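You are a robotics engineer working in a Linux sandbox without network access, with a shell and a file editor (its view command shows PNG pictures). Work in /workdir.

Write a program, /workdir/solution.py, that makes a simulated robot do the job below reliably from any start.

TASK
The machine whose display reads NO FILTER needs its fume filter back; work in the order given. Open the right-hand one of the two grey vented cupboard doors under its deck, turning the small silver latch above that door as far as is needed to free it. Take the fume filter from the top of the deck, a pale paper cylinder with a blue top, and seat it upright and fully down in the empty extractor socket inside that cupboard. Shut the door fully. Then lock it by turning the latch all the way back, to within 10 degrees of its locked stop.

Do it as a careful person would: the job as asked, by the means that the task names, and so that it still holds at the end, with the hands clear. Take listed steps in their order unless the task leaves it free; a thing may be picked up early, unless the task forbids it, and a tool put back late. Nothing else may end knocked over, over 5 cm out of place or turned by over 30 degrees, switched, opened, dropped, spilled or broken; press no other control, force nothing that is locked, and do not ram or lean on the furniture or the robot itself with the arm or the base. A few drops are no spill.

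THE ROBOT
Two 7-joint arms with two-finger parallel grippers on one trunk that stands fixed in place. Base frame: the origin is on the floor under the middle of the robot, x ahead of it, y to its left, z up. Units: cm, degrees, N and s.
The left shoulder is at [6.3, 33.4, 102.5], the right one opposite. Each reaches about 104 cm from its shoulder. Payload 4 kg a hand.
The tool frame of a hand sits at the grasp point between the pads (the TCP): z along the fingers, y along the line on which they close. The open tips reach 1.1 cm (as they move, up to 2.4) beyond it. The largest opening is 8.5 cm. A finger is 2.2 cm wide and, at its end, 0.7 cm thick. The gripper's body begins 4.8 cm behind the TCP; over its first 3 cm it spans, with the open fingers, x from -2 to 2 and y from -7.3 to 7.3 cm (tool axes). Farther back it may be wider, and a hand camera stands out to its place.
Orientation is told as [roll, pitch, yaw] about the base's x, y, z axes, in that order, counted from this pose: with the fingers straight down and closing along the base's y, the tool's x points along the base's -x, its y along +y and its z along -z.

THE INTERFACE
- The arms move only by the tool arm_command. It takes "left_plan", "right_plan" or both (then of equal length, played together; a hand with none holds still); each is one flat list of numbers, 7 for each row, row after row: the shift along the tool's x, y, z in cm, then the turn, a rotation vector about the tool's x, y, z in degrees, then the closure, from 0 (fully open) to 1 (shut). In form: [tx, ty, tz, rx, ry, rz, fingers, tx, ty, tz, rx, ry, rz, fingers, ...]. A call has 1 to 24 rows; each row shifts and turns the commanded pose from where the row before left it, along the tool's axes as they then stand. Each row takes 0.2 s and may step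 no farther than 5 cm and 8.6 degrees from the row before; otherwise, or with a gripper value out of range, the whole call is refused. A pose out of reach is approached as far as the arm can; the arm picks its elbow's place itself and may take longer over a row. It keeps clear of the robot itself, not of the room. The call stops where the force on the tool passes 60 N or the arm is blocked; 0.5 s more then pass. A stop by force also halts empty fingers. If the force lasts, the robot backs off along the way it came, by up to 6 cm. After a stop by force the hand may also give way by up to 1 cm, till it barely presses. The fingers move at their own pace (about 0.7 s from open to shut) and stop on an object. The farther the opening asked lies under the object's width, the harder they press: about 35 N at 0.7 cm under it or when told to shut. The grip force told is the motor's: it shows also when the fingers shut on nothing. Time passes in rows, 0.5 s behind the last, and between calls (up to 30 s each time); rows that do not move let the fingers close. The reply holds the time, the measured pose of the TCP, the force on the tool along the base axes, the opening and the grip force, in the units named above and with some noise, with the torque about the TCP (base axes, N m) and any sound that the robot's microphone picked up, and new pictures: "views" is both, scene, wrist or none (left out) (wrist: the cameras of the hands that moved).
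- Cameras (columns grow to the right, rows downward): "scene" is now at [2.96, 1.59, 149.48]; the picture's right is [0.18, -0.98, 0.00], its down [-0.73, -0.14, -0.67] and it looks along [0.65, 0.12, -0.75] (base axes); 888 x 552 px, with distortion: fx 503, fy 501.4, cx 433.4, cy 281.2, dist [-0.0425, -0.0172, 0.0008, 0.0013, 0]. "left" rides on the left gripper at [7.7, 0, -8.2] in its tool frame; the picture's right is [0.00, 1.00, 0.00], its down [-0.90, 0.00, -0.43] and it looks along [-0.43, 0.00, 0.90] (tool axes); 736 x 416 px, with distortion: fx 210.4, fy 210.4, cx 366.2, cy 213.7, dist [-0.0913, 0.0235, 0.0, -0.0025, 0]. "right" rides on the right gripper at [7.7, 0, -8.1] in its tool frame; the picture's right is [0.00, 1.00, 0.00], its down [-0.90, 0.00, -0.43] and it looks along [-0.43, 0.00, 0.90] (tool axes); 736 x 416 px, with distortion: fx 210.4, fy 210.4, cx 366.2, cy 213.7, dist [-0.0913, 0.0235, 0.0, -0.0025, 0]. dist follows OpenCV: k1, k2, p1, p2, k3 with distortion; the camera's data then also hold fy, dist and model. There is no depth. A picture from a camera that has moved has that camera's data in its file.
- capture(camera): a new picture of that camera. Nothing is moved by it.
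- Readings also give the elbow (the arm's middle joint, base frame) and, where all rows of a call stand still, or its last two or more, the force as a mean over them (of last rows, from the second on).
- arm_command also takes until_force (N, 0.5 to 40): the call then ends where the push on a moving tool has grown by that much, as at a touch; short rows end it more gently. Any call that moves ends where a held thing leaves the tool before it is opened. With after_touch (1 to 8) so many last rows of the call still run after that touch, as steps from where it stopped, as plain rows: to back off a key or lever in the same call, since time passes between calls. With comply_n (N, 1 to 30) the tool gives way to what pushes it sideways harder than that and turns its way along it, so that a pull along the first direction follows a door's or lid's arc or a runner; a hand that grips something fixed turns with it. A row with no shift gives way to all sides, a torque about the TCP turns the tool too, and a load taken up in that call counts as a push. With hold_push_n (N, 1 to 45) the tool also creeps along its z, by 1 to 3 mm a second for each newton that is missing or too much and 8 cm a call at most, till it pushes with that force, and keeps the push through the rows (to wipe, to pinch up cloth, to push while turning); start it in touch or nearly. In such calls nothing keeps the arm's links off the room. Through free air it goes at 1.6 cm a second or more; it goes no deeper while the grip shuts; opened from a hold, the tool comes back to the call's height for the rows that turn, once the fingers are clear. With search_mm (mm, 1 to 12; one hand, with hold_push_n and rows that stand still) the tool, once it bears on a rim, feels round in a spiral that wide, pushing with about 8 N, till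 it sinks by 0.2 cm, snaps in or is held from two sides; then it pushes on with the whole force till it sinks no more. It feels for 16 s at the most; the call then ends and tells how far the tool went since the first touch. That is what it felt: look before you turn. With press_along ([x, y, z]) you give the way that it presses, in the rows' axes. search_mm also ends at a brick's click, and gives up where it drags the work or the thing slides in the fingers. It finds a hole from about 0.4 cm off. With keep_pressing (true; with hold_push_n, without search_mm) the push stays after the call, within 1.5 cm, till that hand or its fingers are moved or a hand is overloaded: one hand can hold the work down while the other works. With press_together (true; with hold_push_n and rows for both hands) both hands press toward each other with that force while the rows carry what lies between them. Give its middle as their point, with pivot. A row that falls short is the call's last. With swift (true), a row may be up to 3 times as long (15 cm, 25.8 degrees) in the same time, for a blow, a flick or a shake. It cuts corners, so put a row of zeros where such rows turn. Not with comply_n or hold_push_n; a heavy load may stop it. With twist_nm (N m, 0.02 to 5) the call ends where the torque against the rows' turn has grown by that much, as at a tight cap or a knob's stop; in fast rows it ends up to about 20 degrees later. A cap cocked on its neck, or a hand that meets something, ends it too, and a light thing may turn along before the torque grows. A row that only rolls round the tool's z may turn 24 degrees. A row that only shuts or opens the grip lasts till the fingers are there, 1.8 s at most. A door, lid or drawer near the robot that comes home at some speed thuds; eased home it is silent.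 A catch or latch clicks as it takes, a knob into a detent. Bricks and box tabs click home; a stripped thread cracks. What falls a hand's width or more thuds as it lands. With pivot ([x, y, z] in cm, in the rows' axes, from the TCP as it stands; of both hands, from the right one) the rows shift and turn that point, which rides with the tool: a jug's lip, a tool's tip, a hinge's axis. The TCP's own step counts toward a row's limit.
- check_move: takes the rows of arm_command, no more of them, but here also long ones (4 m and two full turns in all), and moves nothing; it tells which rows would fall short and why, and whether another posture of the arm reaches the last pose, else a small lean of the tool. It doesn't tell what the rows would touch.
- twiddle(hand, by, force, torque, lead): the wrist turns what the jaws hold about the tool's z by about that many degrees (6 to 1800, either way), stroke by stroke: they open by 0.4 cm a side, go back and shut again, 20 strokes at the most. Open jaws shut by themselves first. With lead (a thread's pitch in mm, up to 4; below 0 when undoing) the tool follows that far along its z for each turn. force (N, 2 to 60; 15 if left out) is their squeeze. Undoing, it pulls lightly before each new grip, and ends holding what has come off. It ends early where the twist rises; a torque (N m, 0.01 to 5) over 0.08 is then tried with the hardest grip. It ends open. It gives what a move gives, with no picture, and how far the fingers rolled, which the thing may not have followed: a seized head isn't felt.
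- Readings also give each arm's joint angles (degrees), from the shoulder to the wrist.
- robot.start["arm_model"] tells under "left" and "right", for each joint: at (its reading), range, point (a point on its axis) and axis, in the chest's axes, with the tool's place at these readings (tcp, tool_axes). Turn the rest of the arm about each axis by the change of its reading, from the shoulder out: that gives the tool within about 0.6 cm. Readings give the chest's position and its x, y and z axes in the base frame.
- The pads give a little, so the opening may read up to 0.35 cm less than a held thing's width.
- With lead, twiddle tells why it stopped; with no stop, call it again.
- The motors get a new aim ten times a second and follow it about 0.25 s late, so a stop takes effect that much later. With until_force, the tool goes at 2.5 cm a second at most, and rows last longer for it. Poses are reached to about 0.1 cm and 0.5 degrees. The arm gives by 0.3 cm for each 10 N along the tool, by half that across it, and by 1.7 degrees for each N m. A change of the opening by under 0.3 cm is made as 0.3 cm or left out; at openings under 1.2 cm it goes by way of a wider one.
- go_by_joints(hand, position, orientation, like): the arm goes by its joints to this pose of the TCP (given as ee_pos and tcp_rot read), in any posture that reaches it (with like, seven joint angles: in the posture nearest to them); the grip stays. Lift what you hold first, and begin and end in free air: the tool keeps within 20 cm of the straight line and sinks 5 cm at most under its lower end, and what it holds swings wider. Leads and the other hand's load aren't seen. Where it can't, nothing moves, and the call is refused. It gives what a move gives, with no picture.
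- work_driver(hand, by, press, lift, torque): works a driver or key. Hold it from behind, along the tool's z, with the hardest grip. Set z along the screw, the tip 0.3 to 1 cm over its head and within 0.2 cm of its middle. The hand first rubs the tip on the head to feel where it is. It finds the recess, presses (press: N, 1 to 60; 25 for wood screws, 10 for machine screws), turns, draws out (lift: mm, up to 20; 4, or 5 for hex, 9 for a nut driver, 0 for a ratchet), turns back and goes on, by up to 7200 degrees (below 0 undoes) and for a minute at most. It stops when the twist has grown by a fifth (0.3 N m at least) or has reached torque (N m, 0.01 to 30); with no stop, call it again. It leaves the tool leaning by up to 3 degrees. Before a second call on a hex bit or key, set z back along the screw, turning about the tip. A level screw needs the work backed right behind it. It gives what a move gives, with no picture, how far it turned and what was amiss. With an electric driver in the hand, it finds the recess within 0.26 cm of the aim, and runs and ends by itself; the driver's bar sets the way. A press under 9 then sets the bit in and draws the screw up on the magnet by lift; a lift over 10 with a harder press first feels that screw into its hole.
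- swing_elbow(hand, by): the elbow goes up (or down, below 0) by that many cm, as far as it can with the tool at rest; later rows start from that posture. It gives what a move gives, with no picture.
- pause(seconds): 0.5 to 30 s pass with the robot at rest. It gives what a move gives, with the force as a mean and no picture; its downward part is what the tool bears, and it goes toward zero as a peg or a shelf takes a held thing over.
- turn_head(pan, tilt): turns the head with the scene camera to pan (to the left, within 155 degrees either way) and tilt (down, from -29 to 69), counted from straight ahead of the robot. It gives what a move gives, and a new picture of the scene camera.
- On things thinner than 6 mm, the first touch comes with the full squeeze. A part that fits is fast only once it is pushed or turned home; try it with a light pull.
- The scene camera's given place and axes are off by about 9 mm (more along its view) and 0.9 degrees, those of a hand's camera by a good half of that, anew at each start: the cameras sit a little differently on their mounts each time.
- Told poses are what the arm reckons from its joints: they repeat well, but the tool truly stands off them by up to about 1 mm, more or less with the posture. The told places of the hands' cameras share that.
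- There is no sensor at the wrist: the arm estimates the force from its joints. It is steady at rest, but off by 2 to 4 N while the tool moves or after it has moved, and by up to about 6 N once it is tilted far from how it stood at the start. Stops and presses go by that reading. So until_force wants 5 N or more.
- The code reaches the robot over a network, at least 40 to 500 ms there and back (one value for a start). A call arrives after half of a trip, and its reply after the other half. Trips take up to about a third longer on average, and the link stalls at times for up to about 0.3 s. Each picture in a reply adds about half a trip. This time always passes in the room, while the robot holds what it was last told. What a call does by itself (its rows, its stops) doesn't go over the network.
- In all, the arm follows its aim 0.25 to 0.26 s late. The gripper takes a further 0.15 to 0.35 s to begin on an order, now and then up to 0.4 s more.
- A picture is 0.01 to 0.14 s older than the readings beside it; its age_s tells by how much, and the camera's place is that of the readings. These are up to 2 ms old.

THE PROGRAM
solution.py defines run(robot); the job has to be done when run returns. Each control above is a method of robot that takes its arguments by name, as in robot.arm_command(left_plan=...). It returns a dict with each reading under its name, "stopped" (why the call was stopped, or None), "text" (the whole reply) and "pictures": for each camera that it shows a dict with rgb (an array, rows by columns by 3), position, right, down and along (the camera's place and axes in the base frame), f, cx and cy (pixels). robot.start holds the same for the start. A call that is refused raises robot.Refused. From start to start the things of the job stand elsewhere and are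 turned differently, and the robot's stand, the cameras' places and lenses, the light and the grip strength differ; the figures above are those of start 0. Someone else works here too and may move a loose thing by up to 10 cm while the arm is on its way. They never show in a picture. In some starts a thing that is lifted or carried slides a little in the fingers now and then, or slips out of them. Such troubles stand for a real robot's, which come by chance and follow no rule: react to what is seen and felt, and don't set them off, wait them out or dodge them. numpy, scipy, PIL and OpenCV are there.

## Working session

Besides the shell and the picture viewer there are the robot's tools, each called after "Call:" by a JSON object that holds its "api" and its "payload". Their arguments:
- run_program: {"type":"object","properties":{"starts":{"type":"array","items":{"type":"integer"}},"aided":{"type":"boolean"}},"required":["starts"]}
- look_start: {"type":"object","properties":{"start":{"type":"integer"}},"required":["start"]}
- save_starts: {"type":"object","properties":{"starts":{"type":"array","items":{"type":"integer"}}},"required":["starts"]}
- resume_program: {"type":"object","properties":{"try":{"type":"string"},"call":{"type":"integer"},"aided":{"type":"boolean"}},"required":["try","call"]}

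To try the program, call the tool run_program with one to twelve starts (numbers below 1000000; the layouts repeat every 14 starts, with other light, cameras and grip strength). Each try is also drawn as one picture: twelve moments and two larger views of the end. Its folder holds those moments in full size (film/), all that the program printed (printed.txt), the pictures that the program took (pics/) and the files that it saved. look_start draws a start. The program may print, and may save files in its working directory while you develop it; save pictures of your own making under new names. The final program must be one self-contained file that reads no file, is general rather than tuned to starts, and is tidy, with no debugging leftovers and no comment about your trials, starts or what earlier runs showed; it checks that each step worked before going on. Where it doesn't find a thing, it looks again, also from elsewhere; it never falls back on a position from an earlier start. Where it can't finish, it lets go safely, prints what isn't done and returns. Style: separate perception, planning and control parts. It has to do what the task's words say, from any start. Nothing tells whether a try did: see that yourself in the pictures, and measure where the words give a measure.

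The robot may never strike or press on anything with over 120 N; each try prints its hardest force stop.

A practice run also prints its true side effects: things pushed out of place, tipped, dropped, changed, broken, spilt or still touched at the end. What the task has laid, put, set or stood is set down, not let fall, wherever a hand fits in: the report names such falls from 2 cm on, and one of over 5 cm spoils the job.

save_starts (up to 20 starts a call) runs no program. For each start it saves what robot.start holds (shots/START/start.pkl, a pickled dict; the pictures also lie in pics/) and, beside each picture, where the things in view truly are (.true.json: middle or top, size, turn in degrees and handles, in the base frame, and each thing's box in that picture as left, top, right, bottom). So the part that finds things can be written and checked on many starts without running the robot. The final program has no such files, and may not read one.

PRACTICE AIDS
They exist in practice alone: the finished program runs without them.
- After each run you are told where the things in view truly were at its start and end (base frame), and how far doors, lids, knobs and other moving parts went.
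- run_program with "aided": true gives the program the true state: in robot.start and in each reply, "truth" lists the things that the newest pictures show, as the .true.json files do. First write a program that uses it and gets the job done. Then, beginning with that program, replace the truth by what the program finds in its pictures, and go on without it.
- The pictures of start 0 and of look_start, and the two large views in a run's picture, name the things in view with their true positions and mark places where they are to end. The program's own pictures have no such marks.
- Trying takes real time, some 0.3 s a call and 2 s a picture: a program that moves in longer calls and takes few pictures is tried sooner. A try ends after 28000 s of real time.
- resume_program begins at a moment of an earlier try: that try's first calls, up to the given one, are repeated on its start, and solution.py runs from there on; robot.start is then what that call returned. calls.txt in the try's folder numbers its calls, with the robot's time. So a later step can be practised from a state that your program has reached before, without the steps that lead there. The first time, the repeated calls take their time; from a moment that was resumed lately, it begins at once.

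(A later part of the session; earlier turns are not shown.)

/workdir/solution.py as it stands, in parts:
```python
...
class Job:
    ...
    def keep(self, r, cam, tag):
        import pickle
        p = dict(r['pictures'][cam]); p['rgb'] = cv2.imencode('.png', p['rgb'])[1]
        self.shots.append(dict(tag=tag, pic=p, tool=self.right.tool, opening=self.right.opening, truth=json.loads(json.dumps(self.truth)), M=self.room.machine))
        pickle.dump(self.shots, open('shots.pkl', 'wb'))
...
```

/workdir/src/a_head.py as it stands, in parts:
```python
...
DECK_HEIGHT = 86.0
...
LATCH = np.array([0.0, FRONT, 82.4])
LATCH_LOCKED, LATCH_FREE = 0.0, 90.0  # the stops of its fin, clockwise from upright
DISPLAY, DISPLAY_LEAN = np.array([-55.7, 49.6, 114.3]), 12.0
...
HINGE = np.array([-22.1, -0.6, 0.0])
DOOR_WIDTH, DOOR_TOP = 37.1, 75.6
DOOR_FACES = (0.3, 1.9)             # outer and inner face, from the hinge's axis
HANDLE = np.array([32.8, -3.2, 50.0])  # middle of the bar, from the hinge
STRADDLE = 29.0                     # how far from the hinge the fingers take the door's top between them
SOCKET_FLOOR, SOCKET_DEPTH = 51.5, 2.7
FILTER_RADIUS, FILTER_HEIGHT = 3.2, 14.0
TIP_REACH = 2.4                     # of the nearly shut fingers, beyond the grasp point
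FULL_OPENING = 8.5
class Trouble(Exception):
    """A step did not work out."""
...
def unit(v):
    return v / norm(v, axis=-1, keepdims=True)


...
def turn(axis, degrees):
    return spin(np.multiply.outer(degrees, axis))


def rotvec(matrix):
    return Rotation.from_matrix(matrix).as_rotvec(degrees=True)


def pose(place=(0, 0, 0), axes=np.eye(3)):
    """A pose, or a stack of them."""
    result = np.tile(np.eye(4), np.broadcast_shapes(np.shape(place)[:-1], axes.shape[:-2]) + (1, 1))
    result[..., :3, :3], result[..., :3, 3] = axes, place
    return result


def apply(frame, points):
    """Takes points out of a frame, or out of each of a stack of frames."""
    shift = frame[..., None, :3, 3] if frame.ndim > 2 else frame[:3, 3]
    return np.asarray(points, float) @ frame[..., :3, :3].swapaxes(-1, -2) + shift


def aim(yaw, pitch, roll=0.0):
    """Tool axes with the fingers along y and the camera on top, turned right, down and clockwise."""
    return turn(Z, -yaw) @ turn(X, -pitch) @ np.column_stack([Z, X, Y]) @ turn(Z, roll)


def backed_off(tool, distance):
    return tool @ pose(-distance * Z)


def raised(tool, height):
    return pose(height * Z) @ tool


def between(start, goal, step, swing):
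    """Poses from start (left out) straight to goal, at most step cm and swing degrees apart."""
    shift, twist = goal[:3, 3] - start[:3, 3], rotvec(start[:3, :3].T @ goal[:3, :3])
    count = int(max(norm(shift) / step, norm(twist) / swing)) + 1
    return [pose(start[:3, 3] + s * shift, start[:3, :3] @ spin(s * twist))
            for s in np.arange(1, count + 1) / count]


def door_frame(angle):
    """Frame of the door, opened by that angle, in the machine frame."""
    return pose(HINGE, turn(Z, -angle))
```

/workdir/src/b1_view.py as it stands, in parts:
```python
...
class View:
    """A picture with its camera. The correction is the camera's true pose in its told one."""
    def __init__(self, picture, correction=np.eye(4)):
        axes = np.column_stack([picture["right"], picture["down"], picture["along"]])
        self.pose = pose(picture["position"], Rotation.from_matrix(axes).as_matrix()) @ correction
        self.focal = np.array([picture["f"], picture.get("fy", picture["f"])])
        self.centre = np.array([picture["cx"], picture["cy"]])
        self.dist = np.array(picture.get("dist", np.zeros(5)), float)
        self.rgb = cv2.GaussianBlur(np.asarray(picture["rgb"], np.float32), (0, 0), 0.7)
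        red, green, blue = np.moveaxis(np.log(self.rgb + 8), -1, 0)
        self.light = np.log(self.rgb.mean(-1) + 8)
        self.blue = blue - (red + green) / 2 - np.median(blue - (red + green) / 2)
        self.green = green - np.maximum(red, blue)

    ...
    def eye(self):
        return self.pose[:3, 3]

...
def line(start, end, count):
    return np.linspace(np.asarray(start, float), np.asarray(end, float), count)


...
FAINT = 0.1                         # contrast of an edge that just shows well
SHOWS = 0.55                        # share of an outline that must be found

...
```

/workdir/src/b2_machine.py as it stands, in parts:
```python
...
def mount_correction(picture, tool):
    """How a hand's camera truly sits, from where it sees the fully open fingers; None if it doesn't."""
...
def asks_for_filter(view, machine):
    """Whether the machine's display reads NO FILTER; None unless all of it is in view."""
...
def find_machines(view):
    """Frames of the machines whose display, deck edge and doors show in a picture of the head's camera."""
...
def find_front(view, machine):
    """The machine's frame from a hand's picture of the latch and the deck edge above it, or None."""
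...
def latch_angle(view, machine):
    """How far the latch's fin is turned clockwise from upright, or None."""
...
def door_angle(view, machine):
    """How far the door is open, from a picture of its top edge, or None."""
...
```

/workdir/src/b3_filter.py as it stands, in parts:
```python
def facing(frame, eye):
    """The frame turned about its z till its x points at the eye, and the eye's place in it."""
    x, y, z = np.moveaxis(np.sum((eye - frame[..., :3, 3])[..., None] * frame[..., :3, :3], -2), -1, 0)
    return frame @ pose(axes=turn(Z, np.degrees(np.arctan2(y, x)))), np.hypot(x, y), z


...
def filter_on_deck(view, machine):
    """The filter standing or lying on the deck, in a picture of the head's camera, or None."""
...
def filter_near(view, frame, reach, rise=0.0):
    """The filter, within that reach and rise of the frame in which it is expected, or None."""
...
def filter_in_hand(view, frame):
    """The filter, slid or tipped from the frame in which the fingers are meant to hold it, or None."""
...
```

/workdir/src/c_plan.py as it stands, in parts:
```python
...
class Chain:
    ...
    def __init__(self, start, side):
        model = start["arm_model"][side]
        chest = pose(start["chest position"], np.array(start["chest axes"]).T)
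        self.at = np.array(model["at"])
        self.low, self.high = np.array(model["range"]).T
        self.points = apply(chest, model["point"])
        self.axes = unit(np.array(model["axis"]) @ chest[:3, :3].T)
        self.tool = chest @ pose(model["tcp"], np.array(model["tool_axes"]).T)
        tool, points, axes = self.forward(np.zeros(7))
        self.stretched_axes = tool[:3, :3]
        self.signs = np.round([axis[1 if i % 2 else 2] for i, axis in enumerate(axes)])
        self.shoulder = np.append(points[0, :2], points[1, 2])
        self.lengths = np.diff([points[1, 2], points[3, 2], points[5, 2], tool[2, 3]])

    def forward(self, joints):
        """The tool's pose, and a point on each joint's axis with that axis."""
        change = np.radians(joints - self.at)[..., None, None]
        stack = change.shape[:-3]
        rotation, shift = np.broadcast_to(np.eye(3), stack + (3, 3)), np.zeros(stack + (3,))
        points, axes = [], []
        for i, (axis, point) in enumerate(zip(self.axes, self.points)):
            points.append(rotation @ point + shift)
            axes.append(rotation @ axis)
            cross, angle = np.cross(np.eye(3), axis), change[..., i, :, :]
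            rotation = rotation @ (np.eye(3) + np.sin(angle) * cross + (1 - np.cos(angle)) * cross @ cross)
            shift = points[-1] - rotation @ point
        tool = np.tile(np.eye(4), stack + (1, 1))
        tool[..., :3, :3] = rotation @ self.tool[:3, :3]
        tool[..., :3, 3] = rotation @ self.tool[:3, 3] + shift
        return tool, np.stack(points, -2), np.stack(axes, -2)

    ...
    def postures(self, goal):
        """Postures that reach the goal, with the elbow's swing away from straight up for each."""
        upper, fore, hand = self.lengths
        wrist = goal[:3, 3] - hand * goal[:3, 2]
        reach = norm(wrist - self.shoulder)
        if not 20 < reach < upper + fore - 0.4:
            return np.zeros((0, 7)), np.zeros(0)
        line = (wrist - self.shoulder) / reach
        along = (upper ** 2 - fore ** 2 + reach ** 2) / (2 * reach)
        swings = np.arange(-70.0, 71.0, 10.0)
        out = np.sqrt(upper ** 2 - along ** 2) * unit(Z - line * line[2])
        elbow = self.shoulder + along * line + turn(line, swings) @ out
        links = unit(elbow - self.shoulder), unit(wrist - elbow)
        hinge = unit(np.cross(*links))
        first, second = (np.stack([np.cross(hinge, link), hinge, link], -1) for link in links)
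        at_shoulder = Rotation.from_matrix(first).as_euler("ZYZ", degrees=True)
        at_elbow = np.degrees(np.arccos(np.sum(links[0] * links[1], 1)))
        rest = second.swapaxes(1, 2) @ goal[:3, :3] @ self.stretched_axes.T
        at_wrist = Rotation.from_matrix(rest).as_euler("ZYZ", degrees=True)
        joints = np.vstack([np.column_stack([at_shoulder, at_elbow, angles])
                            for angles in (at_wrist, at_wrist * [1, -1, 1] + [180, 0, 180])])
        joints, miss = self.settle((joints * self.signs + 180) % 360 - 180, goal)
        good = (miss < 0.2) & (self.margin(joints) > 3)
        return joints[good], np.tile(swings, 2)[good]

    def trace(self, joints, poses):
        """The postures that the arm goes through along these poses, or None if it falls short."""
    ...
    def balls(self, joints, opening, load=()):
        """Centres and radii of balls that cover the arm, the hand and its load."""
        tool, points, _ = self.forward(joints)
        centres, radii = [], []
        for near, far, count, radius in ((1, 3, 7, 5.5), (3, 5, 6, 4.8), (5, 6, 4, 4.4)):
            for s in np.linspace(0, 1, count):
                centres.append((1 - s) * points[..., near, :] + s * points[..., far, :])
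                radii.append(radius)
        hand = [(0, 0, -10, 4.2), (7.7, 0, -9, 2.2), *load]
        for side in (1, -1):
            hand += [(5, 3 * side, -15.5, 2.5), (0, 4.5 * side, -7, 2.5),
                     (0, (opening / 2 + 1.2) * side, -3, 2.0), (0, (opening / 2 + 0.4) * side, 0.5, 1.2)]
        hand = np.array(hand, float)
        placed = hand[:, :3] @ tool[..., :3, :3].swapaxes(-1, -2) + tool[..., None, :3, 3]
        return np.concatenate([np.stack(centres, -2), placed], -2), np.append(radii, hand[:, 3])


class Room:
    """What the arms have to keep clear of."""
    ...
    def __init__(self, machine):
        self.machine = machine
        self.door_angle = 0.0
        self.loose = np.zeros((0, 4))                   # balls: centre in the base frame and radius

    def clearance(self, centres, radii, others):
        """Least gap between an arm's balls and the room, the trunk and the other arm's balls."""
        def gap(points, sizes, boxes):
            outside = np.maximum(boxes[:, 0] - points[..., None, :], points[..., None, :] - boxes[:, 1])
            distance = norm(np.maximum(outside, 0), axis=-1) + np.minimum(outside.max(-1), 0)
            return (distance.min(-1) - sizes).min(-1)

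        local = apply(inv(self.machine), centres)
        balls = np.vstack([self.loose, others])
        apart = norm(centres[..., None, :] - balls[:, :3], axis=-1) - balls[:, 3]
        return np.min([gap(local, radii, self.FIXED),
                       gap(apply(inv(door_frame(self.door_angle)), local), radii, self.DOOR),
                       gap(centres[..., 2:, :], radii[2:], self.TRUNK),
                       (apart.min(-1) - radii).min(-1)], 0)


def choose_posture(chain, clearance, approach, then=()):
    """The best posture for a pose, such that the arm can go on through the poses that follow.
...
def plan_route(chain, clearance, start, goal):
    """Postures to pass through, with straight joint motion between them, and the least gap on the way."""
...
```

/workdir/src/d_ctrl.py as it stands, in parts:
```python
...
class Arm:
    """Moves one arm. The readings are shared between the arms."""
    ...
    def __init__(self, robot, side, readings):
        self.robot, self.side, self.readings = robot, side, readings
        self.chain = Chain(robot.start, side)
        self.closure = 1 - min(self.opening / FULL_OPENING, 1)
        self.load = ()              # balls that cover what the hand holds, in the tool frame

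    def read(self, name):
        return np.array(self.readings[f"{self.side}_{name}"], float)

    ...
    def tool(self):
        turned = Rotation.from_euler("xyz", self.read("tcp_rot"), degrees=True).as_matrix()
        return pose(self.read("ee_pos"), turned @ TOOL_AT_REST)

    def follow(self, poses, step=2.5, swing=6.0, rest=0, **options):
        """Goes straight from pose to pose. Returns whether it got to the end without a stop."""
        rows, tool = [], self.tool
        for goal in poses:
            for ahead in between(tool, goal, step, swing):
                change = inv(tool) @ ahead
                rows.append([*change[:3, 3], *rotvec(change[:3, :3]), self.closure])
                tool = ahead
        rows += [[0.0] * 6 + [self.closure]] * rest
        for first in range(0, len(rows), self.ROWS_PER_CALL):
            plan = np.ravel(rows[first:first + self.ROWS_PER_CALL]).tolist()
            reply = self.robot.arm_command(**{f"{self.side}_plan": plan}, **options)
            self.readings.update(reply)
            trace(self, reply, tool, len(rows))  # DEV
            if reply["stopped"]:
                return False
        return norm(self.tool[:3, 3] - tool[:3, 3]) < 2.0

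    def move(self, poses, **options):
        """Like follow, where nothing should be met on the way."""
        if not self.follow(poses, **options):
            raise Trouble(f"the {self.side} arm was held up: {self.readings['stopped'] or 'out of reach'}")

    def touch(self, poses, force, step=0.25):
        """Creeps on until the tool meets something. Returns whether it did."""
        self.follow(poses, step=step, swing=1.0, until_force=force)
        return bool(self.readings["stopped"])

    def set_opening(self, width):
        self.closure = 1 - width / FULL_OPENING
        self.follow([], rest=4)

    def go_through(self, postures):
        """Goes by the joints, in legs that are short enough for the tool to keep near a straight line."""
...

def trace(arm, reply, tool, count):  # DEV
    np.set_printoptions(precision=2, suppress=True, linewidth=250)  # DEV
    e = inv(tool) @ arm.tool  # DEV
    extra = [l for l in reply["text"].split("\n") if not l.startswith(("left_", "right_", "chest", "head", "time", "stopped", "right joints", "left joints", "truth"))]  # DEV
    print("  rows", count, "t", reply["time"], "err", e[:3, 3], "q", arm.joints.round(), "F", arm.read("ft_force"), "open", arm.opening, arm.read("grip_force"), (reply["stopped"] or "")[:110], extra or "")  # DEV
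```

```bash
cd /workdir; sed -i 's/^SHOWS = 0.55 /SHOWS = 0.6  /; s/^SHOWS = 0.6   /SHOWS = 0.6   /' src/b1_view.py; python3 - <<'E'
s=open('src/c_plan.py').read()
s=s.replace('''        self.loose = np.zeros((0, 4))                   # balls: centre in the base frame and radius

    def clearance(self, centres, radii, others):
        """Least gap between an arm's balls and the room, the trunk and the other arm's balls."""''','''        self.filter_anywhere = True                     # then the whole deck counts as high as the filter

    def clearance(self, centres, radii, balls):
        """Least gap between an arm's balls and the room, the trunk and some other balls (x, y, z, radius)."""''')
s=s.replace("        balls = np.vstack([self.loose, others])\n","        fixed = self.FIXED.copy()\n        fixed[0, 1, 2] += FILTER_HEIGHT * self.filter_anywhere\n")
s=s.replace("gap(local, radii, self.FIXED)","gap(local, radii, fixed)")
s=s.rstrip()+'''


PARKED = np.array([-60.0, 0, 0, 70, 0, 100, 145])      # the left arm, drawn in and out of the head's view
AJAR, WIDE_OPEN, NEARLY_SHUT = 36.0, 90.0, 30.0

# The tool in the filter's frame, whose y is turned to the way that the hand comes from.
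GRIP = pose(6.5 * Z, aim(0, 15))
NEAR, STANDOFF = pose((0, -7.5, 0)) @ GRIP, pose((0, -17, 3)) @ GRIP
ENTRY = turn(Z, -10.0)              # that frame's axes on the way into the cupboard, clear of the guard post
OVER_RIM = SOCKET_DEPTH + 1.3


def at_latch(distance, angle=0.0):
    return pose(LATCH - distance * Y, aim(0, 0, angle))


def at_handle(angle):
    return backed_off(pose(apply(door_frame(angle), HANDLE), aim(25 + 0.1 * angle, 30 + 0.3 * angle)), 0.8)


def over_door(angle, height):
    return door_frame(angle) @ pose((STRADDLE, np.mean(DOOR_FACES), DOOR_TOP + height), aim(-90, 85))


def pushing_door(angle):
    spot = apply(door_frame(angle), (27, DOOR_FACES[0], 66))
    return backed_off(pose(spot, aim(10 + 0.3 * angle, 20 + 0.6 * angle)), TIP_REACH)


def before_socket(socket, distance, height=OVER_RIM):
    """The filter's frame on its way into the cupboard."""
    return pose(socket, ENTRY) @ pose((0, -distance, height))


def filter_balls(frame):
    return np.column_stack([apply(frame, np.outer([2.5, 7, 11.5], Z)), np.full(3, FILTER_RADIUS + 0.3)])


def lean(frame):
    return np.degrees(np.arccos(np.clip(frame[2, 2], -1, 1)))


def turned_like(frame, model):
    """The filter's frame, turned about its axis till its y is nearest to the model's."""
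    return facing(frame, frame[:3, 3] + model[:3, 0])[0]


def fits_cupboard(grip):
    """Whether the filter, held with the tool at this pose in its frame, is held safely and can go in."""
    camera_top = SOCKET_FLOOR + OVER_RIM + apply(grip, (7.7, 0, -9))[2] + 2.2
    pitch = -np.degrees(np.arcsin(grip[2, 2]))
    return camera_top < DOOR_TOP + 0.2 and grip[2, 3] > 4.8 and abs(grip[1, 3]) < 1.1 and 3 < pitch < 27


def choose_side(chain, clearance, frame):
    """The filter's frame, turned to the side from which the arm takes it best, or None."""
    wanted = -Z if lean(frame) > 45 else unit((frame[:3, 3] - chain.shoulder) * [1, 1, 0])
    options = []
    for heading in np.arange(0.0, 360.0, 8.0):
        turned = frame @ pose(axes=turn(Z, heading))
        askew = np.degrees(np.arccos(np.clip(turned[:3, 1] @ wanted, -1, 1)))
        approach = [turned @ NEAR, turned @ GRIP]
        choice = askew < 60 and choose_posture(chain, clearance, turned @ STANDOFF, approach)
        if choice and clearance(chain.trace(choice[1], approach)).min() > 0.5:
            options.append((choice[0] + 0.1 * askew, turned))
    return min(options, key=lambda option: option[0], default=(0, None))[1]

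'''
s=s.replace("        self.lengths = np.diff","        self.lengths = np.diff")
s=s.replace('''        tool = np.tile(np.eye(4), stack + (1, 1))
        tool[..., :3, :3] = rotation @ self.tool[:3, :3]
        tool[..., :3, 3] = rotation @ self.tool[:3, 3] + shift
        return tool, np.stack(points, -2), np.stack(axes, -2)''','''        return pose(shift, rotation) @ self.tool, np.stack(points, -2), np.stack(axes, -2)''')
s=s.replace('''        placed = hand[:, :3] @ tool[..., :3, :3].swapaxes(-1, -2) + tool[..., None, :3, 3]
        return np.concatenate([np.stack(centres, -2), placed], -2), np.append(radii, hand[:, 3])''','''        return np.concatenate([np.stack(centres, -2), apply(tool, hand[:, :3])], -2), np.append(radii, hand[:, 3])''')
s=s.replace('''        line = (wrist - self.shoulder) / reach''','''        way = (wrist - self.shoulder) / reach''').replace("unit(Z - line * line[2])","unit(Z - way * way[2])").replace("along * line + turn(line, swings)","along * way + turn(way, swings)")
open('src/c_plan.py','w').write(s)

s=open('src/d_ctrl.py').read()
s=s.replace('''        self.load = ()              # balls that cover what the hand holds, in the tool frame
''','''        self.mount = None           # the correction to its camera's told pose, once it is measured
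        self.grip = None            # the tool's pose in the filter's frame, while the hand holds it
''')
s=s.replace('''    def follow(self''','''    def look(self):
        picture = self.robot.capture(camera=self.side)["pictures"][self.side]
        keep(self, picture)  # DEV
        if self.mount is None and self.opening > FULL_OPENING - 0.1:
            self.mount = mount_correction(picture, self.tool)
        return View(picture) if self.mount is None else View(picture, self.mount)

    def follow(self''',1)
i=s.index("def trace(arm")
open('dev/devtools.py','w').write(s[i:].replace("  # DEV","")+'''

import builtins, pickle, sys, traceback
np.set_printoptions(precision=2, suppress=True, linewidth=250)
SHOTS = []
def print(*a, **k):
    with open('log.txt', 'a') as f: builtins.print(*a, **k, file=f)
    if a and isinstance(a[0], str) and a[0].startswith(('Not done', '!')): builtins.print(*a)
def keep(arm, picture):
    p = dict(picture); p['rgb'] = cv2.imencode('.png', p['rgb'])[1]
    tag = f"{len(SHOTS)}_{sys._getframe(2).f_code.co_name}"; print('PIC', tag)
    SHOTS.append(dict(tag=tag, pic=p, tool=arm.tool, opening=arm.opening, mount=arm.mount, M=JOB[0].room.machine if JOB[0].room else None))
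    pickle.dump(SHOTS, open('shots.pkl', 'wb'))
JOB = []
''')
s=s[:i].rstrip()+"\n"
open('src/d_ctrl.py','w').write(s)
E
cat > src/e_job.py <<'E'


class Job:
    """The steps of the job. Each looks at how things stand, so it can be tried again after withdraw."""

    def __init__(self, robot):
        self.robot = robot
        readings = dict(robot.start)
        self.left, self.right = Arm(robot, "left", readings), Arm(robot, "right", readings)
        self.right_at_start = self.right.joints
        self.room = None
        self.socket = None          # the middle of its floor, in the machine frame
        self.filter_inside = False  # whether the filter may have been left in the cupboard
        JOB.append(self)  # DEV

    # ---- Getting about ----

    def at(self, local):
        return self.room.machine @ local

    def local(self, frame):
        return inv(self.room.machine) @ frame

    def clearance(self, arm, standing=None):
        """The least gap round the arm as a function of its joints, with the filter standing there."""
        other = self.left if arm is self.right else self.right
        balls = [np.column_stack(other.chain.balls(other.joints, FULL_OPENING))]
        balls += [] if standing is None else [filter_balls(standing)]
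        load = () if arm.grip is None else filter_balls(inv(arm.grip))
        return lambda joints: self.room.clearance(*arm.chain.balls(joints, arm.opening, load), np.vstack(balls))

    def travel_to(self, arm, posture, standing=None):
        route, gap = plan_route(arm.chain, self.clearance(arm, standing), arm.joints, posture)
        print("travel", len(route), round(gap, 1))  # DEV
        if gap < 0.3:
            raise Trouble(f"the {arm.side} arm has no free way")
        arm.go_through(route)

    def travel(self, arm, goal, then=(), standing=None):
        """Goes to a pose, in a posture from which the arm can go on through the poses that follow."""
        choice = choose_posture(arm.chain, self.clearance(arm, standing), goal, then)
        if choice is None:
            raise Trouble(f"the {arm.side} arm can't get where it has to")
        self.travel_to(arm, choice[1], standing)

    def carry(self, arm, poses, then):
        """Takes the filter straight from pose to pose if the way is free, else round to the last of them."""
        track = arm.chain.trace(arm.joints, poses)
        if track is not None and self.clearance(arm)(track).min() > 1 and arm.chain.trace(track[-1], then) is not None:
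            arm.move(poses, rest=1)
        else:
            print("! carry by joints")  # DEV
            self.travel(arm, poses[-1], then)

    def turn_head(self, pan, tilt):
        picture = self.robot.turn_head(pan=float(pan), tilt=float(tilt))["pictures"]["scene"]
        keep(self.right, picture)  # DEV
        return View(picture)

    def look_toward(self, place):
        x, y, z = apply(self.room.machine, place) - self.robot.start["pictures"]["scene"]["position"]
        return self.turn_head(np.degrees(np.arctan2(y, x)), np.degrees(np.arctan2(-z, np.hypot(x, y))))

    def withdraw(self):
        """Lets go, with the filter put back on the deck, and takes the hands into free air."""
        for arm in (self.left, self.right) if self.room else ():
            if arm.grip is not None and arm.opening < 5:
                arm.grip = None
            x, y, z = self.local(arm.tool)[:3, 3]
            inside = self.room.door_angle > 60 and y > -9 and z < DOOR_TOP
            if arm.grip is not None:
                if inside:
                    mouth = self.at(before_socket(self.socket, 25)) @ arm.grip
                    arm.follow([raised(arm.tool, mouth[2, 3] - z), mouth], step=1.5)
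                self.put_on_deck(arm)
            elif inside or self.clearance(arm)(arm.joints) < 6:
                arm.set_opening(min(arm.opening + 3, FULL_OPENING))
                way = self.at(pose(axes=ENTRY))[:3, 1] * -(y + 12)
                arm.follow([pose(way) @ arm.tool if inside else backed_off(arm.tool, 8)], step=1.5)

    # ---- The machine and its latch ----

    def find_machine(self):
        if norm(self.left.joints - PARKED) > 5:
            self.left.go_through([PARKED])
        for tilt in (45, 33):
            for pan in (25, -10, 60, -45, 95, -80):
                view = self.turn_head(pan, tilt)
                for machine in find_machines(view):
                    if asks_for_filter(view, machine):
                        self.room = Room(machine)
                        return
        raise Trouble("no display in sight reads NO FILTER")

    def find_latch(self):
        arm = self.right
        arm.set_opening(FULL_OPENING)
        for look in (pose((0, -13, 83), aim(0, 10)), pose((-4, -15, 86), aim(10, 20)), at_latch(10)):
            self.travel(arm, self.at(look))
            machine = find_front(arm.look(), self.room.machine)
            if machine is not None and arm.mount is not None:
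                self.room.machine = machine
                return
        raise Trouble("the latch doesn't show")

    def look_at_latch(self):
        arm = self.right
        arm.closure = 0.0
        for look in (at_latch(6), raised(at_latch(5.5), -2.5), raised(at_latch(7), 2)):
            arm.move([self.at(look)], rest=2)
            view = arm.look()
            machine = find_front(view, self.room.machine)
            angle = latch_angle(view, self.room.machine if machine is None else machine)
            if angle is not None:
                self.room.machine = self.room.machine if machine is None else machine
                return angle
        raise Trouble("the latch's fin doesn't show")

    def turn_latch(self, goal, tolerance):
        arm = self.right
        self.travel(arm, self.at(at_latch(10)), [self.at(at_latch(2, angle)) for angle in (-5, 95)])
        angle = self.look_at_latch()
        if abs(angle - goal) > tolerance:
            arm.closure = 0.7
            arm.move([self.at(at_latch(4, angle))], rest=1)
            if not arm.touch([self.at(at_latch(1.2, angle))], 6):
                raise Trouble("the fingers didn't meet the latch")
            distance = LATCH[1] - self.local(arm.tool)[1, 3] + 0.65
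            print("latch touch", distance - 0.65)  # DEV
            arm.move([self.at(at_latch(distance, angle))], rest=1)
            arm.set_opening(0)
            arm.follow([self.at(at_latch(distance, goal))], swing=3.0, twist_nm=0.45)
            arm.set_opening(2.5)
            arm.move([backed_off(arm.tool, 3)])
            angle = self.look_at_latch()
        arm.move([self.at(at_latch(12))])
        if abs(angle - goal) > tolerance:
            raise Trouble(f"the latch stands at {angle:.0f} degrees")

    def unlock(self):
        self.turn_latch(LATCH_FREE - 3, 10)

    def lock(self):
        self.turn_latch(LATCH_LOCKED - 2, 7)

    # ---- The door ----

    def pull_door(self):
        arm, first = self.right, self.room.door_angle
        arm.set_opening(4.5)
        handle = self.at(at_handle(first))
        self.travel(arm, backed_off(handle, 8), [handle, self.at(at_handle(AJAR))])
        arm.move([handle], step=1.0, until_force=10)
        arm.set_opening(0)
        if not 0.7 < arm.opening < 1.8:
            raise Trouble("the fingers missed the door's handle")
        angles = np.append(first + np.arange(0.5, 4, 1), np.arange(first + 5, AJAR + 1, 2))
        arm.follow([self.at(at_handle(angle)) for angle in angles], comply_n=12)
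        if arm.opening > 0.7:
            angles = np.arange(0, 60, 0.5)
            apart = [norm(self.at(at_handle(angle))[:3, 3] - arm.tool[:3, 3]) for angle in angles]
            self.room.door_angle = angles[np.argmin(apart)]
        arm.set_opening(4.5)
        arm.move([backed_off(arm.tool, 5)])
        if self.room.door_angle < AJAR - 8:
            raise Trouble("the door didn't come open")

    def look_at_door(self):
        for height in (7, 12, 4):
            self.right.move([self.at(over_door(self.room.door_angle, height))], rest=1)
            angle = door_angle(self.right.look(), self.room.machine)
            if angle is not None:
                self.room.door_angle = angle
                return angle
        raise Trouble("the door's top edge doesn't show")

    def swing_door(self, goal):
        """Leads the door by its top edge, loosely between the fingers."""
        arm, first = self.right, self.room.door_angle
        arm.set_opening(6)
        way = [self.at(over_door(angle, -0.6)) for angle in np.linspace(first, goal, 4)]
        self.travel(arm, self.at(over_door(first, 7)), way)
        first = self.look_at_door()
        arm.move([self.at(over_door(first, 3))])
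        arm.move([self.at(over_door(first, -0.6))], step=1.0, until_force=10)
        arm.set_opening(2.8)
        arm.follow([self.at(over_door(angle, -0.6)) for angle in np.linspace(first, goal, 21)[1:]])
        x, y, _ = self.local(arm.tool)[:3, 3] - HINGE
        self.room.door_angle = np.degrees(np.arctan2(-y, x) + np.mean(DOOR_FACES) / STRADDLE)
        arm.set_opening(6)
        if abs(self.look_at_door() - goal) > 6:
            raise Trouble(f"the door stands at {self.room.door_angle:.0f} degrees")

    def open_door(self):
        if self.room.door_angle < AJAR - 8:
            self.pull_door()
        self.swing_door(WIDE_OPEN)

    def shut_door(self):
        arm = self.right
        if self.room.door_angle > NEARLY_SHUT + 6:
            self.swing_door(NEARLY_SHUT)
        first = self.room.door_angle + 12
        arm.set_opening(0)
        self.travel(arm, self.at(pushing_door(first)), [self.at(pushing_door(angle)) for angle in (first / 2, 0)])
        arm.follow([self.at(pushing_door(angle)) for angle in np.arange(first, 5, -2)], step=1.0, until_force=12)
        for force in (10, 16) if not arm.readings["stopped"] else ():
            touched = arm.touch([self.at(pushing_door(angle)) for angle in np.arange(self.pushed_to(), -3, -1)], force)
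            if touched and self.pushed_to() < 1.2:
                break
        self.room.door_angle = max(self.pushed_to(), 0.0)
        print("pushed to", self.pushed_to())  # DEV
        arm.move([backed_off(arm.tool, 7)])
        if self.room.door_angle > 1.2:
            raise Trouble(f"the door stopped {self.room.door_angle:.0f} degrees short")

    def pushed_to(self):
        """The door's angle if the fingertips are against it."""
        x, y, _ = apply(self.local(self.right.tool), TIP_REACH * Z) - HINGE
        return np.degrees(np.arctan2(DOOR_FACES[0] - y, x))

    # ---- The filter ----

    def go_to_mouth(self):
        arm, middle = self.right, np.array([-1.5, 13, SOCKET_FLOOR]) if self.socket is None else self.socket
        arm.set_opening(FULL_OPENING)
        self.travel(arm, self.at(before_socket(middle, 25, 3)) @ GRIP, [self.at(before_socket(middle, 0, 0)) @ GRIP])
        return middle

    def find_socket(self):
        arm = self.right
        middle = self.go_to_mouth()
        mouth = arm.tool
        for shift in ((0, 0, 0), (0, 6, 3), (-4, 5, 0)):
            arm.move([self.at(pose(shift)) @ self.local(mouth)], rest=1)
            seen = find_socket(arm.look(), apply(self.room.machine, middle), 11)
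            if seen is not None:
                arm.move([self.at(before_socket(apply(inv(self.room.machine), seen), 9, 2)) @ GRIP], step=1.5, rest=2)
                seen = find_socket(arm.look(), seen, 2)
                arm.move([mouth])
            if seen is not None:
                self.socket = apply(inv(self.room.machine), seen)
                print("socket at", self.socket)  # DEV
                return
        raise Trouble("the empty socket doesn't show")

    def find_filter(self):
        """Looks over the deck, if need be with the right arm out of the way."""
        for out_of_the_way, place in ((False, (-15, 15, 90)), (True, (-5, 15, 90)), (True, (-45, 15, 90))):
            if out_of_the_way:
                self.room.filter_anywhere = True
                self.travel_to(self.right, self.right_at_start)
            frame = filter_on_deck(self.look_toward(place), self.room.machine)
            if frame is not None:
                self.room.filter_anywhere = False
                return frame
        raise Trouble("the filter isn't on the deck")

    def take(self, arm, frame):
        """Closes in on the filter from its standoff, looking on the way, and grips it."""
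        for stage, reach in ((NEAR, 11), (GRIP, 5)):
            seen = filter_near(arm.look(), frame, reach)
            if seen is None or norm(apply(seen, 7 * Z) - apply(frame, 7 * Z)) > reach / 2:
                raise Trouble("the filter isn't where it was")
            frame = turned_like(seen, frame)
            arm.move([frame @ pose(inv(frame)[1] @ arm.tool[:, 3] * Y) @ GRIP, frame @ stage], step=1.5, rest=2)
        seen = filter_in_hand(arm.look(), frame)
        if seen is None or norm((inv(seen) @ arm.tool)[:2, 3]) > 0.8:
            raise Trouble("the filter isn't between the fingers")
        arm.set_opening(0)
        if not 5.6 < arm.opening < 6.8:
            raise Trouble("the fingers didn't close on the filter")
        arm.grip = inv(seen) @ arm.tool

    def fetch(self, arm, frame):
        arm.set_opening(FULL_OPENING)
        self.travel(arm, frame @ STANDOFF, [frame @ GRIP], standing=frame)
        self.take(arm, frame)
        arm.move([raised(arm.tool, 3 if lean(frame) < 45 else 10)], step=1.0, rest=1)

    def check_grip(self, arm):
        """Sees how the filter now sits in the fingers."""
        seen = filter_in_hand(arm.look(), arm.tool @ inv(GRIP)) if arm.opening > 5 else None
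        if seen is None:
            raise Trouble("the filter has slipped")
        arm.grip = inv(seen) @ arm.tool
        print("grip", arm.grip[:3, 3], "pitch", -np.degrees(np.arcsin(arm.grip[2, 2])).round(1), "foot", self.local(seen)[:3, 3], "lean", lean(seen).round(1))  # DEV
        return seen

    def put_on_deck(self, arm):
        """Stands the filter on the free part of the deck."""
        x, y, z = self.local(self.check_grip(arm))[:3, 3]
        spot = self.at(pose((np.clip(x, -22, 4), np.clip(y, 7, 14), DECK_HEIGHT)))
        frame = choose_side(arm.chain, self.clearance(arm, None), raised(spot, 3))
        if frame is None:
            raise Trouble("the filter can't be put on the deck")
        above = frame @ arm.grip
        self.carry(arm, [raised(arm.tool, max(above[2, 3] - arm.tool[2, 3], 0)), above], [raised(above, -4)])
        self.check_grip(arm)
        arm.move([raised(frame, -2) @ arm.grip], step=1.0)
        if not arm.touch([raised(frame, -4.5) @ arm.grip], 7):
            raise Trouble("the filter didn't come down on the deck")
        self.let_go(arm, 14)

    def let_go(self, arm, distance):
        frame, arm.grip = arm.tool @ inv(arm.grip), None
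        arm.set_opening(FULL_OPENING)
        arm.move([pose(2 * Z - distance * unit(frame[:3, 1] * [1, 1, 0])) @ arm.tool], step=1.0, rest=2)

    def bring_filter(self):
        """Takes the filter from the deck to the mouth of the cupboard."""
        arm, frame = self.right, self.find_filter()
        side = choose_side(arm.chain, self.clearance(arm), frame) if lean(frame) < 45 else None
        if side is None:
            self.stand_within_reach(frame)
            raise Trouble("the filter had to be stood anew")
        self.fetch(arm, side)
        x, y, z = self.local(self.check_grip(arm))[:3, 3]
        mouth = self.at(before_socket(self.socket, 25))
        high = pose((*mouth[:2, 3], DECK_HEIGHT + 3), mouth[:3, :3])
        halfway = between(side, high, np.inf, 1 + norm(rotvec(side[:3, :3].T @ high[:3, :3])) / 2)[0]
        edge = pose(apply(self.room.machine, ((2 * x - 6) / 3, min(y, 3), DECK_HEIGHT + 3)), halfway[:3, :3])
        self.carry(arm, [edge @ arm.grip], [])
        self.check_hold()
        self.carry(arm, [high @ arm.grip, mouth @ arm.grip], [self.at(before_socket(self.socket, 0, 0)) @ arm.grip])

    def stand_within_reach(self, frame):
        """Stands up a filter that lies, or brings nearer one that the right hand can't take."""
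        for arm in (self.right, self.left):
            side = choose_side(arm.chain, self.clearance(arm), frame)
            if side is not None:
                self.fetch(arm, side)
                return self.put_on_deck(arm)
        raise Trouble("neither hand can take the filter")

    def check_hold(self):
        seen = self.check_grip(self.right)
        if not fits_cupboard(self.right.grip):
            raise Trouble("the filter has slid too far in the fingers")
        return seen

    def lower_into_socket(self):
        arm = self.right

        def holding(distance, height=OVER_RIM):
            return self.at(before_socket(self.socket, distance, height)) @ arm.grip

        for search_mm in (0, 0, 6, 10):
            arm.move([holding(0)], step=0.5, rest=1)
            arm.touch([holding(0, -1.2)], 8)
            if search_mm:
                arm.follow([], rest=4, hold_push_n=12, search_mm=search_mm, press_along=(-arm.tool[2, :3]).tolist())
            if self.check_grip(arm)[2, 3] < SOCKET_FLOOR + 0.5:
                return
            print("! on the rim")  # DEV
            arm.move([raised(arm.tool, 1.3)], step=0.5, rest=1)
            self.check_hold()
        raise Trouble("the filter doesn't go down into the socket")

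    def carry_in(self):
        arm = self.right
        for here, ahead in ((25, 9), (9, 0)):
            self.check_hold()
            arm.move([self.at(before_socket(self.socket, distance)) @ arm.grip for distance in (here, ahead)],
                     step=1.5, rest=1, **({} if ahead else {"until_force": 10}))
        self.check_grip(arm)

    def seated(self):
        """Whether the right hand's camera shows the filter upright and fully down in the socket."""
        socket = self.at(pose(self.socket))
        seen = filter_near(self.right.look(), socket, 2.1, 3.3)
        print("seated", None if seen is None else (seen[:3, 3] - socket[:3, 3], lean(seen)))  # DEV
        return seen is not None and lean(seen) < 6 and seen[2, 3] < SOCKET_FLOOR + 0.7

    def seat_filter(self):
        arm = self.right
        if self.socket is None:
            self.find_socket()
        self.bring_filter()
        self.carry_in()
        self.lower_into_socket()
        self.let_go(arm, 9)
        seated = self.seated()
        arm.move([self.at(before_socket(self.socket, 25, 3)) @ GRIP])
        asks = asks_for_filter(self.look_toward(DISPLAY - 15 * Z), self.room.machine)
        print("asks", asks)  # DEV
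        if asks or (asks is None and not seated):
            raise Trouble("the filter isn't seated")


def run(robot):
    job = Job(robot)
    steps = [("find the machine", job.find_machine, 1), ("find the latch", job.find_latch, 2),
             ("unlock the door", job.unlock, 3), ("open the door", job.open_door, 3),
             ("seat the filter", job.seat_filter, 8), ("shut the door", job.shut_door, 3),
             ("lock the door", job.lock, 3)]
    for index, (_, step, attempts) in enumerate(steps):
        for _ in range(attempts):
            try:
                print("STEP", step.__name__)  # DEV
                step()
                break
            except (Trouble, robot.Refused) as trouble:
                reason = trouble
                print("! trouble:", trouble, job.right.readings["time"])  # DEV
            try:
                job.withdraw()
            except (Trouble, robot.Refused) as trouble:
                reason = trouble
                print("! trouble in withdraw:", trouble)  # DEV
        else:
            print(f"Not done: {', '.join(name for name, _, _ in steps[index:])} ({reason}).")
            return
E
cat > dev/build.sh <<'E'
#!/bin/bash
cd /workdir
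cat src/a_head.py src/b1_view.py src/b2_machine.py src/b3_filter.py src/c_plan.py src/d_ctrl.py src/e_job.py > /tmp/all.py
if [ "$1" = final ]; then grep -v '# DEV$' /tmp/all.py > solution.py; else cat /tmp/all.py dev/devtools.py "$@" > solution.py; fi
python3 -c "import ast;ast.parse(open('solution.py').read())"; wc -l solution.py
E
chmod +x dev/build.sh; dev/build.sh; python3 -m pyflakes solution.py 2>&1 | head
```

```text
1245 solution.py
python3.13: No module named pyflakes
```

Call:
{"api": "run_program", "payload": {"starts": [4]}}

```text
start 4: the program ran to its end; ended at 260 s after 114 calls; force stops 0; side effects: none; picture: runs/010_start4/film.png
truly, at the start (base frame, cm): first filter cupboard door middle [66.9, 14.3, 43.7], turned to 0.0 degrees (shut 0.0, open 95.0); fume filter middle [64.2, 21.1, 93.0], turned -16.0 degrees; first filter cupboard latch middle [69.6, 14.3, 79.4], turned to 25.0 degrees (shut 0.0, open 90.0); first supply cupboard latch middle [45.5, 38.4, 79.1], turned to 0.0 degrees (shut 0.0, open 90.0); ceramic blank middle [64.8, -28.7, 90.5], turned -45.0 degrees; ceramic blank middle [65.3, -29.1, 90.4], turned -45.0 degrees; ceramic blank middle [65.7, -29.5, 90.4], turned -45.0 degrees
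truly, at the end (base frame, cm): first filter cupboard door middle [66.9, 14.3, 43.7], turned to -0.0 degrees (shut 0.0, open 95.0); fume filter middle [77.1, 22.0, 58.5], turned -23.0 degrees; first filter cupboard latch middle [70.6, 13.3, 79.1], turned to -0.0 degrees (shut 0.0, open 90.0); ceramic blank middle [64.8, -28.7, 90.5], turned -45.0 degrees; ceramic blank middle [65.3, -29.1, 90.4], turned -45.0 degrees; ceramic blank middle [65.7, -29.5, 90.4], turned -45.0 degrees; ceramic blank middle [66.1, -30.0, 90.4], turned -45.0 degrees; ceramic blank middle [66.5, -30.4, 90.5], turned -45.0 degrees; ceramic blank middle [67.0, -30.8, 90.5], turned -45.0 degrees; ceramic blank middle [67.4, -31.3, 90.5], turned -45.0 degrees; ceramic blank middle [67.9, -31.7, 90.4], turned -45.0 degrees; ceramic blank middle [68.2, -32.2, 90.5], turned -45.0 degrees; ceramic blank middle [68.7, -32.6, 90.4], turned -45.0 degrees; ceramic blank middle [69.2, -33.0, 90.5], turned -45.0 degrees; ceramic blank middle [69.6, -33.5, 90.4], turned -45.0 degrees; first supply cupboard latch middle [45.5, 38.4, 79.1], turned to 0.0 degrees (shut 0.0, open 90.0)
truly, parts that move: first filter cupboard door turns from 0 (shut) to 95 (open) degrees: 0 at the start, 0 to 91.7 on the way, -0 at the end; first filter cupboard latch turns from 0 (shut) to 90 (open) degrees: 25 at the start, -0 to 86.9 on the way, -0 at the end; first supply cupboard latch turns from 0 (shut) to 90 (open) degrees: 0 at the start, 0 to 0 on the way, 0 at the end; first supply cupboard door turns from 0 (shut) to 95 (open) degrees: 0 at the start, 0 to 0 on the way, 0 at the end; first chuck fixture slides from 0 (shut) to 323 (open) mm: 0 at the start, 0 to 0 on the way, 0 at the end; first pit shutter slides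 from 200 (shut) to 0 (open) mm: 0 at the start, 0 to 0 on the way, 0 at the end; air dump button slides from 0 (shut) to 4 (open) mm: -0 at the start, -0 to -0 on the way, -0 at the end; laser off button slides from 0 (shut) to 4 (open) mm: -0 at the start, -0 to -0 on the way, -0 at the end
solution.py:848: UserWarning: Gimbal lock detected. Setting third angle to zero since it is not possible to uniquely determine all angles.
  arm.go_through(route)
```

```bash
cd /workdir; grep -v "^  rows\|^  joints" runs/010_start4/log.txt | cut -c1-170; grep "heard\|stop\|ended" runs/010_start4/log.txt | cut -c1-260
```

```text
STEP find_machine
PIC 0_find_machine
[  1.05  -2.22 -44.57] 1.0 0.99999195
screen 8403 (39, 21, 191, 45)
STEP find_latch
travel 3 6.9
PIC 1_find_latch
front [ 0.2  -0.66 -1.1 ] 1.0 0.9573769
STEP unlock
travel 1 8.1
PIC 2_look_at_latch
front [ 0.03 -0.04  0.24] 1.0 0.9785392
fin [ 0.08  0.   -0.04 24.  ] 0.959261
latch touch 2.4871768580410363
PIC 3_look_at_latch
front [-0.02 -0.1  -0.23] 1.0 0.9396034
fin [ 0.04  0.    0.08 85.  ] 0.9964043
STEP open_door
travel 3 5.2
travel 3 2.9
PIC 4_look_at_door
door [34.9  0.1] 0.8299911
PIC 5_look_at_door
door [91.9  0.5] 0.7508335
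STEP seat_filter
travel 3 3.3
PIC 6_find_socket
socket [ 0.15  0.52 -0.06] 0.8415387 0.8333333333333334
PIC 7_find_socket
socket [-0.17 -0.26  0.04] 0.96641636 0.9861111111111112
socket at [-1.71 13.17 51.49]
PIC 8_look_toward
   filter [ 0.13  0.02 -0.  ] 0.76 0.94 0.75
   filter [ -0.22  -0.2  289.27] 0.44 0.3 0.68
   filter [-0.9  -2.39 -0.  ] 0.22 0.28 -0.01
travel 3 4.2
PIC 9_take
   filter [-0.04 -0.64  0.01  0.12  0.29 -0.  ] 0.85 0.94 0.76
PIC 10_take
   filter [-0.05 -0.07  0.05  0.16 -0.11 -0.67] 0.83 0.89 0.74
PIC 11_take
   filter [-0.   -0.11 -0.01  0.19 -0.01] 0.79 0.85 0.76
PIC 12_check_grip
   filter [ 0.   -0.07 -0.05  0.06 -0.  ] 0.79 0.86 0.75
grip [-0.    0.06  6.55] pitch 15.1 foot [-10.05   3.49  88.97] lean 0.4
PIC 13_check_grip
   filter [ 0.   -0.1   0.    0.01  0.09] 0.79 0.87 0.76
grip [0.01 0.09 6.5 ] pitch 15.0 foot [-8.71  3.01 89.07] lean 0.1
PIC 14_check_grip
   filter [-0.03 -0.09 -0.01  0.19 -0.  ] 0.8 0.89 0.71
grip [0.03 0.07 6.51] pitch 15.2 foot [ -6.16 -11.56  55.55] lean 0.3
PIC 15_check_grip
   filter [-0.01 -0.09 -0.02 -0.09 -0.05] 0.77 0.85 0.75
grip [0.   0.1  6.52] pitch 14.9 foot [-3.3   4.21 55.46] lean 0.1
PIC 16_check_grip
   filter [ 0.01 -0.09 -0.04 -0.39 -0.05] 0.6 0.73 0.55
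grip [-0.02  0.14  6.54] pitch 14.6 foot [-1.7  13.04 55.43] lean 0.5
PIC 17_check_grip
   filter [ 0.    0.03 -0.02 -1.22 -0.12] 0.68 0.78 0.58
grip [-0.02  0.13  6.52] pitch 13.8 foot [-1.72 13.31 51.56] lean 0.5
PIC 18_seated
   filter [ 0.15  0.18  0.02 -0.03  0.31 -0.  ] 0.71 0.87 0.6
seated (array([0.11, 0.17, 0.02]), np.float64(0.31130816055088956))
PIC 19_look_toward
screen 8244 (31, 25, 192, 46)
asks False
STEP shut_door
travel 3 4.2
PIC 20_look_at_door
door [91.5  0.3] 0.69713885
PIC 21_look_at_door
door [29.   0.2] 0.88621396
travel 3 4.7
pushed to 0.5229139087458389
STEP lock
travel 1 6.5
PIC 22_look_at_latch
front [ 0.01  0.13 -0.  ] 1.0 0.98481774
fin [ 0.    0.    0.04 85.  ] 0.99886256
latch touch 2.506112986981347
PIC 23_look_at_latch
front [-0.01 -0.07  0.06] 1.0 0.951341
fin [ 0.04  0.    0.04 -1.  ] 0.8672833
  rows 12 t 30.1 err [-0.07  0.01 -1.29] q [ 20.  76. -11.  98.  22. -80. -16.] F [ 0.6 -0.1  1.7] open 2.6 0.3 stopped in row 9 (right hand): the force on the tool changed by as much as was asked; the commanded pose now l 
  rows 22 t 168.1 err [ 1.26 -0.04 -0.14] q [ 41. 107.   5.  33. -10. -36.   2.] F [ 0.8 -0.7  3. ] open 6.08 25.8 stopped in row 21 (right hand): the force on the tool changed by as much as was asked; the commanded pose now  
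  rows 19 t 232.7 err [-0.43  0.22 -1.33] q [ 32.  82.   3.  90.   4. -62.  -4.] F [-1.5 -0.8  0.8] open 0.0 18.8 stopped in row 16 (right hand): the force on the tool changed by as much as was asked; the commanded pose now  ['heard: click']
  rows 12 t 243.9 err [ 0.   -0.03 -1.31] q [  7.  82. -32.  98.  29. -72. -59.] F [-0.4 -0.1  2.5] open 2.6 0.0 stopped in row 8 (right hand): the force on the tool changed by as much as was asked; the commanded pose now l 
```

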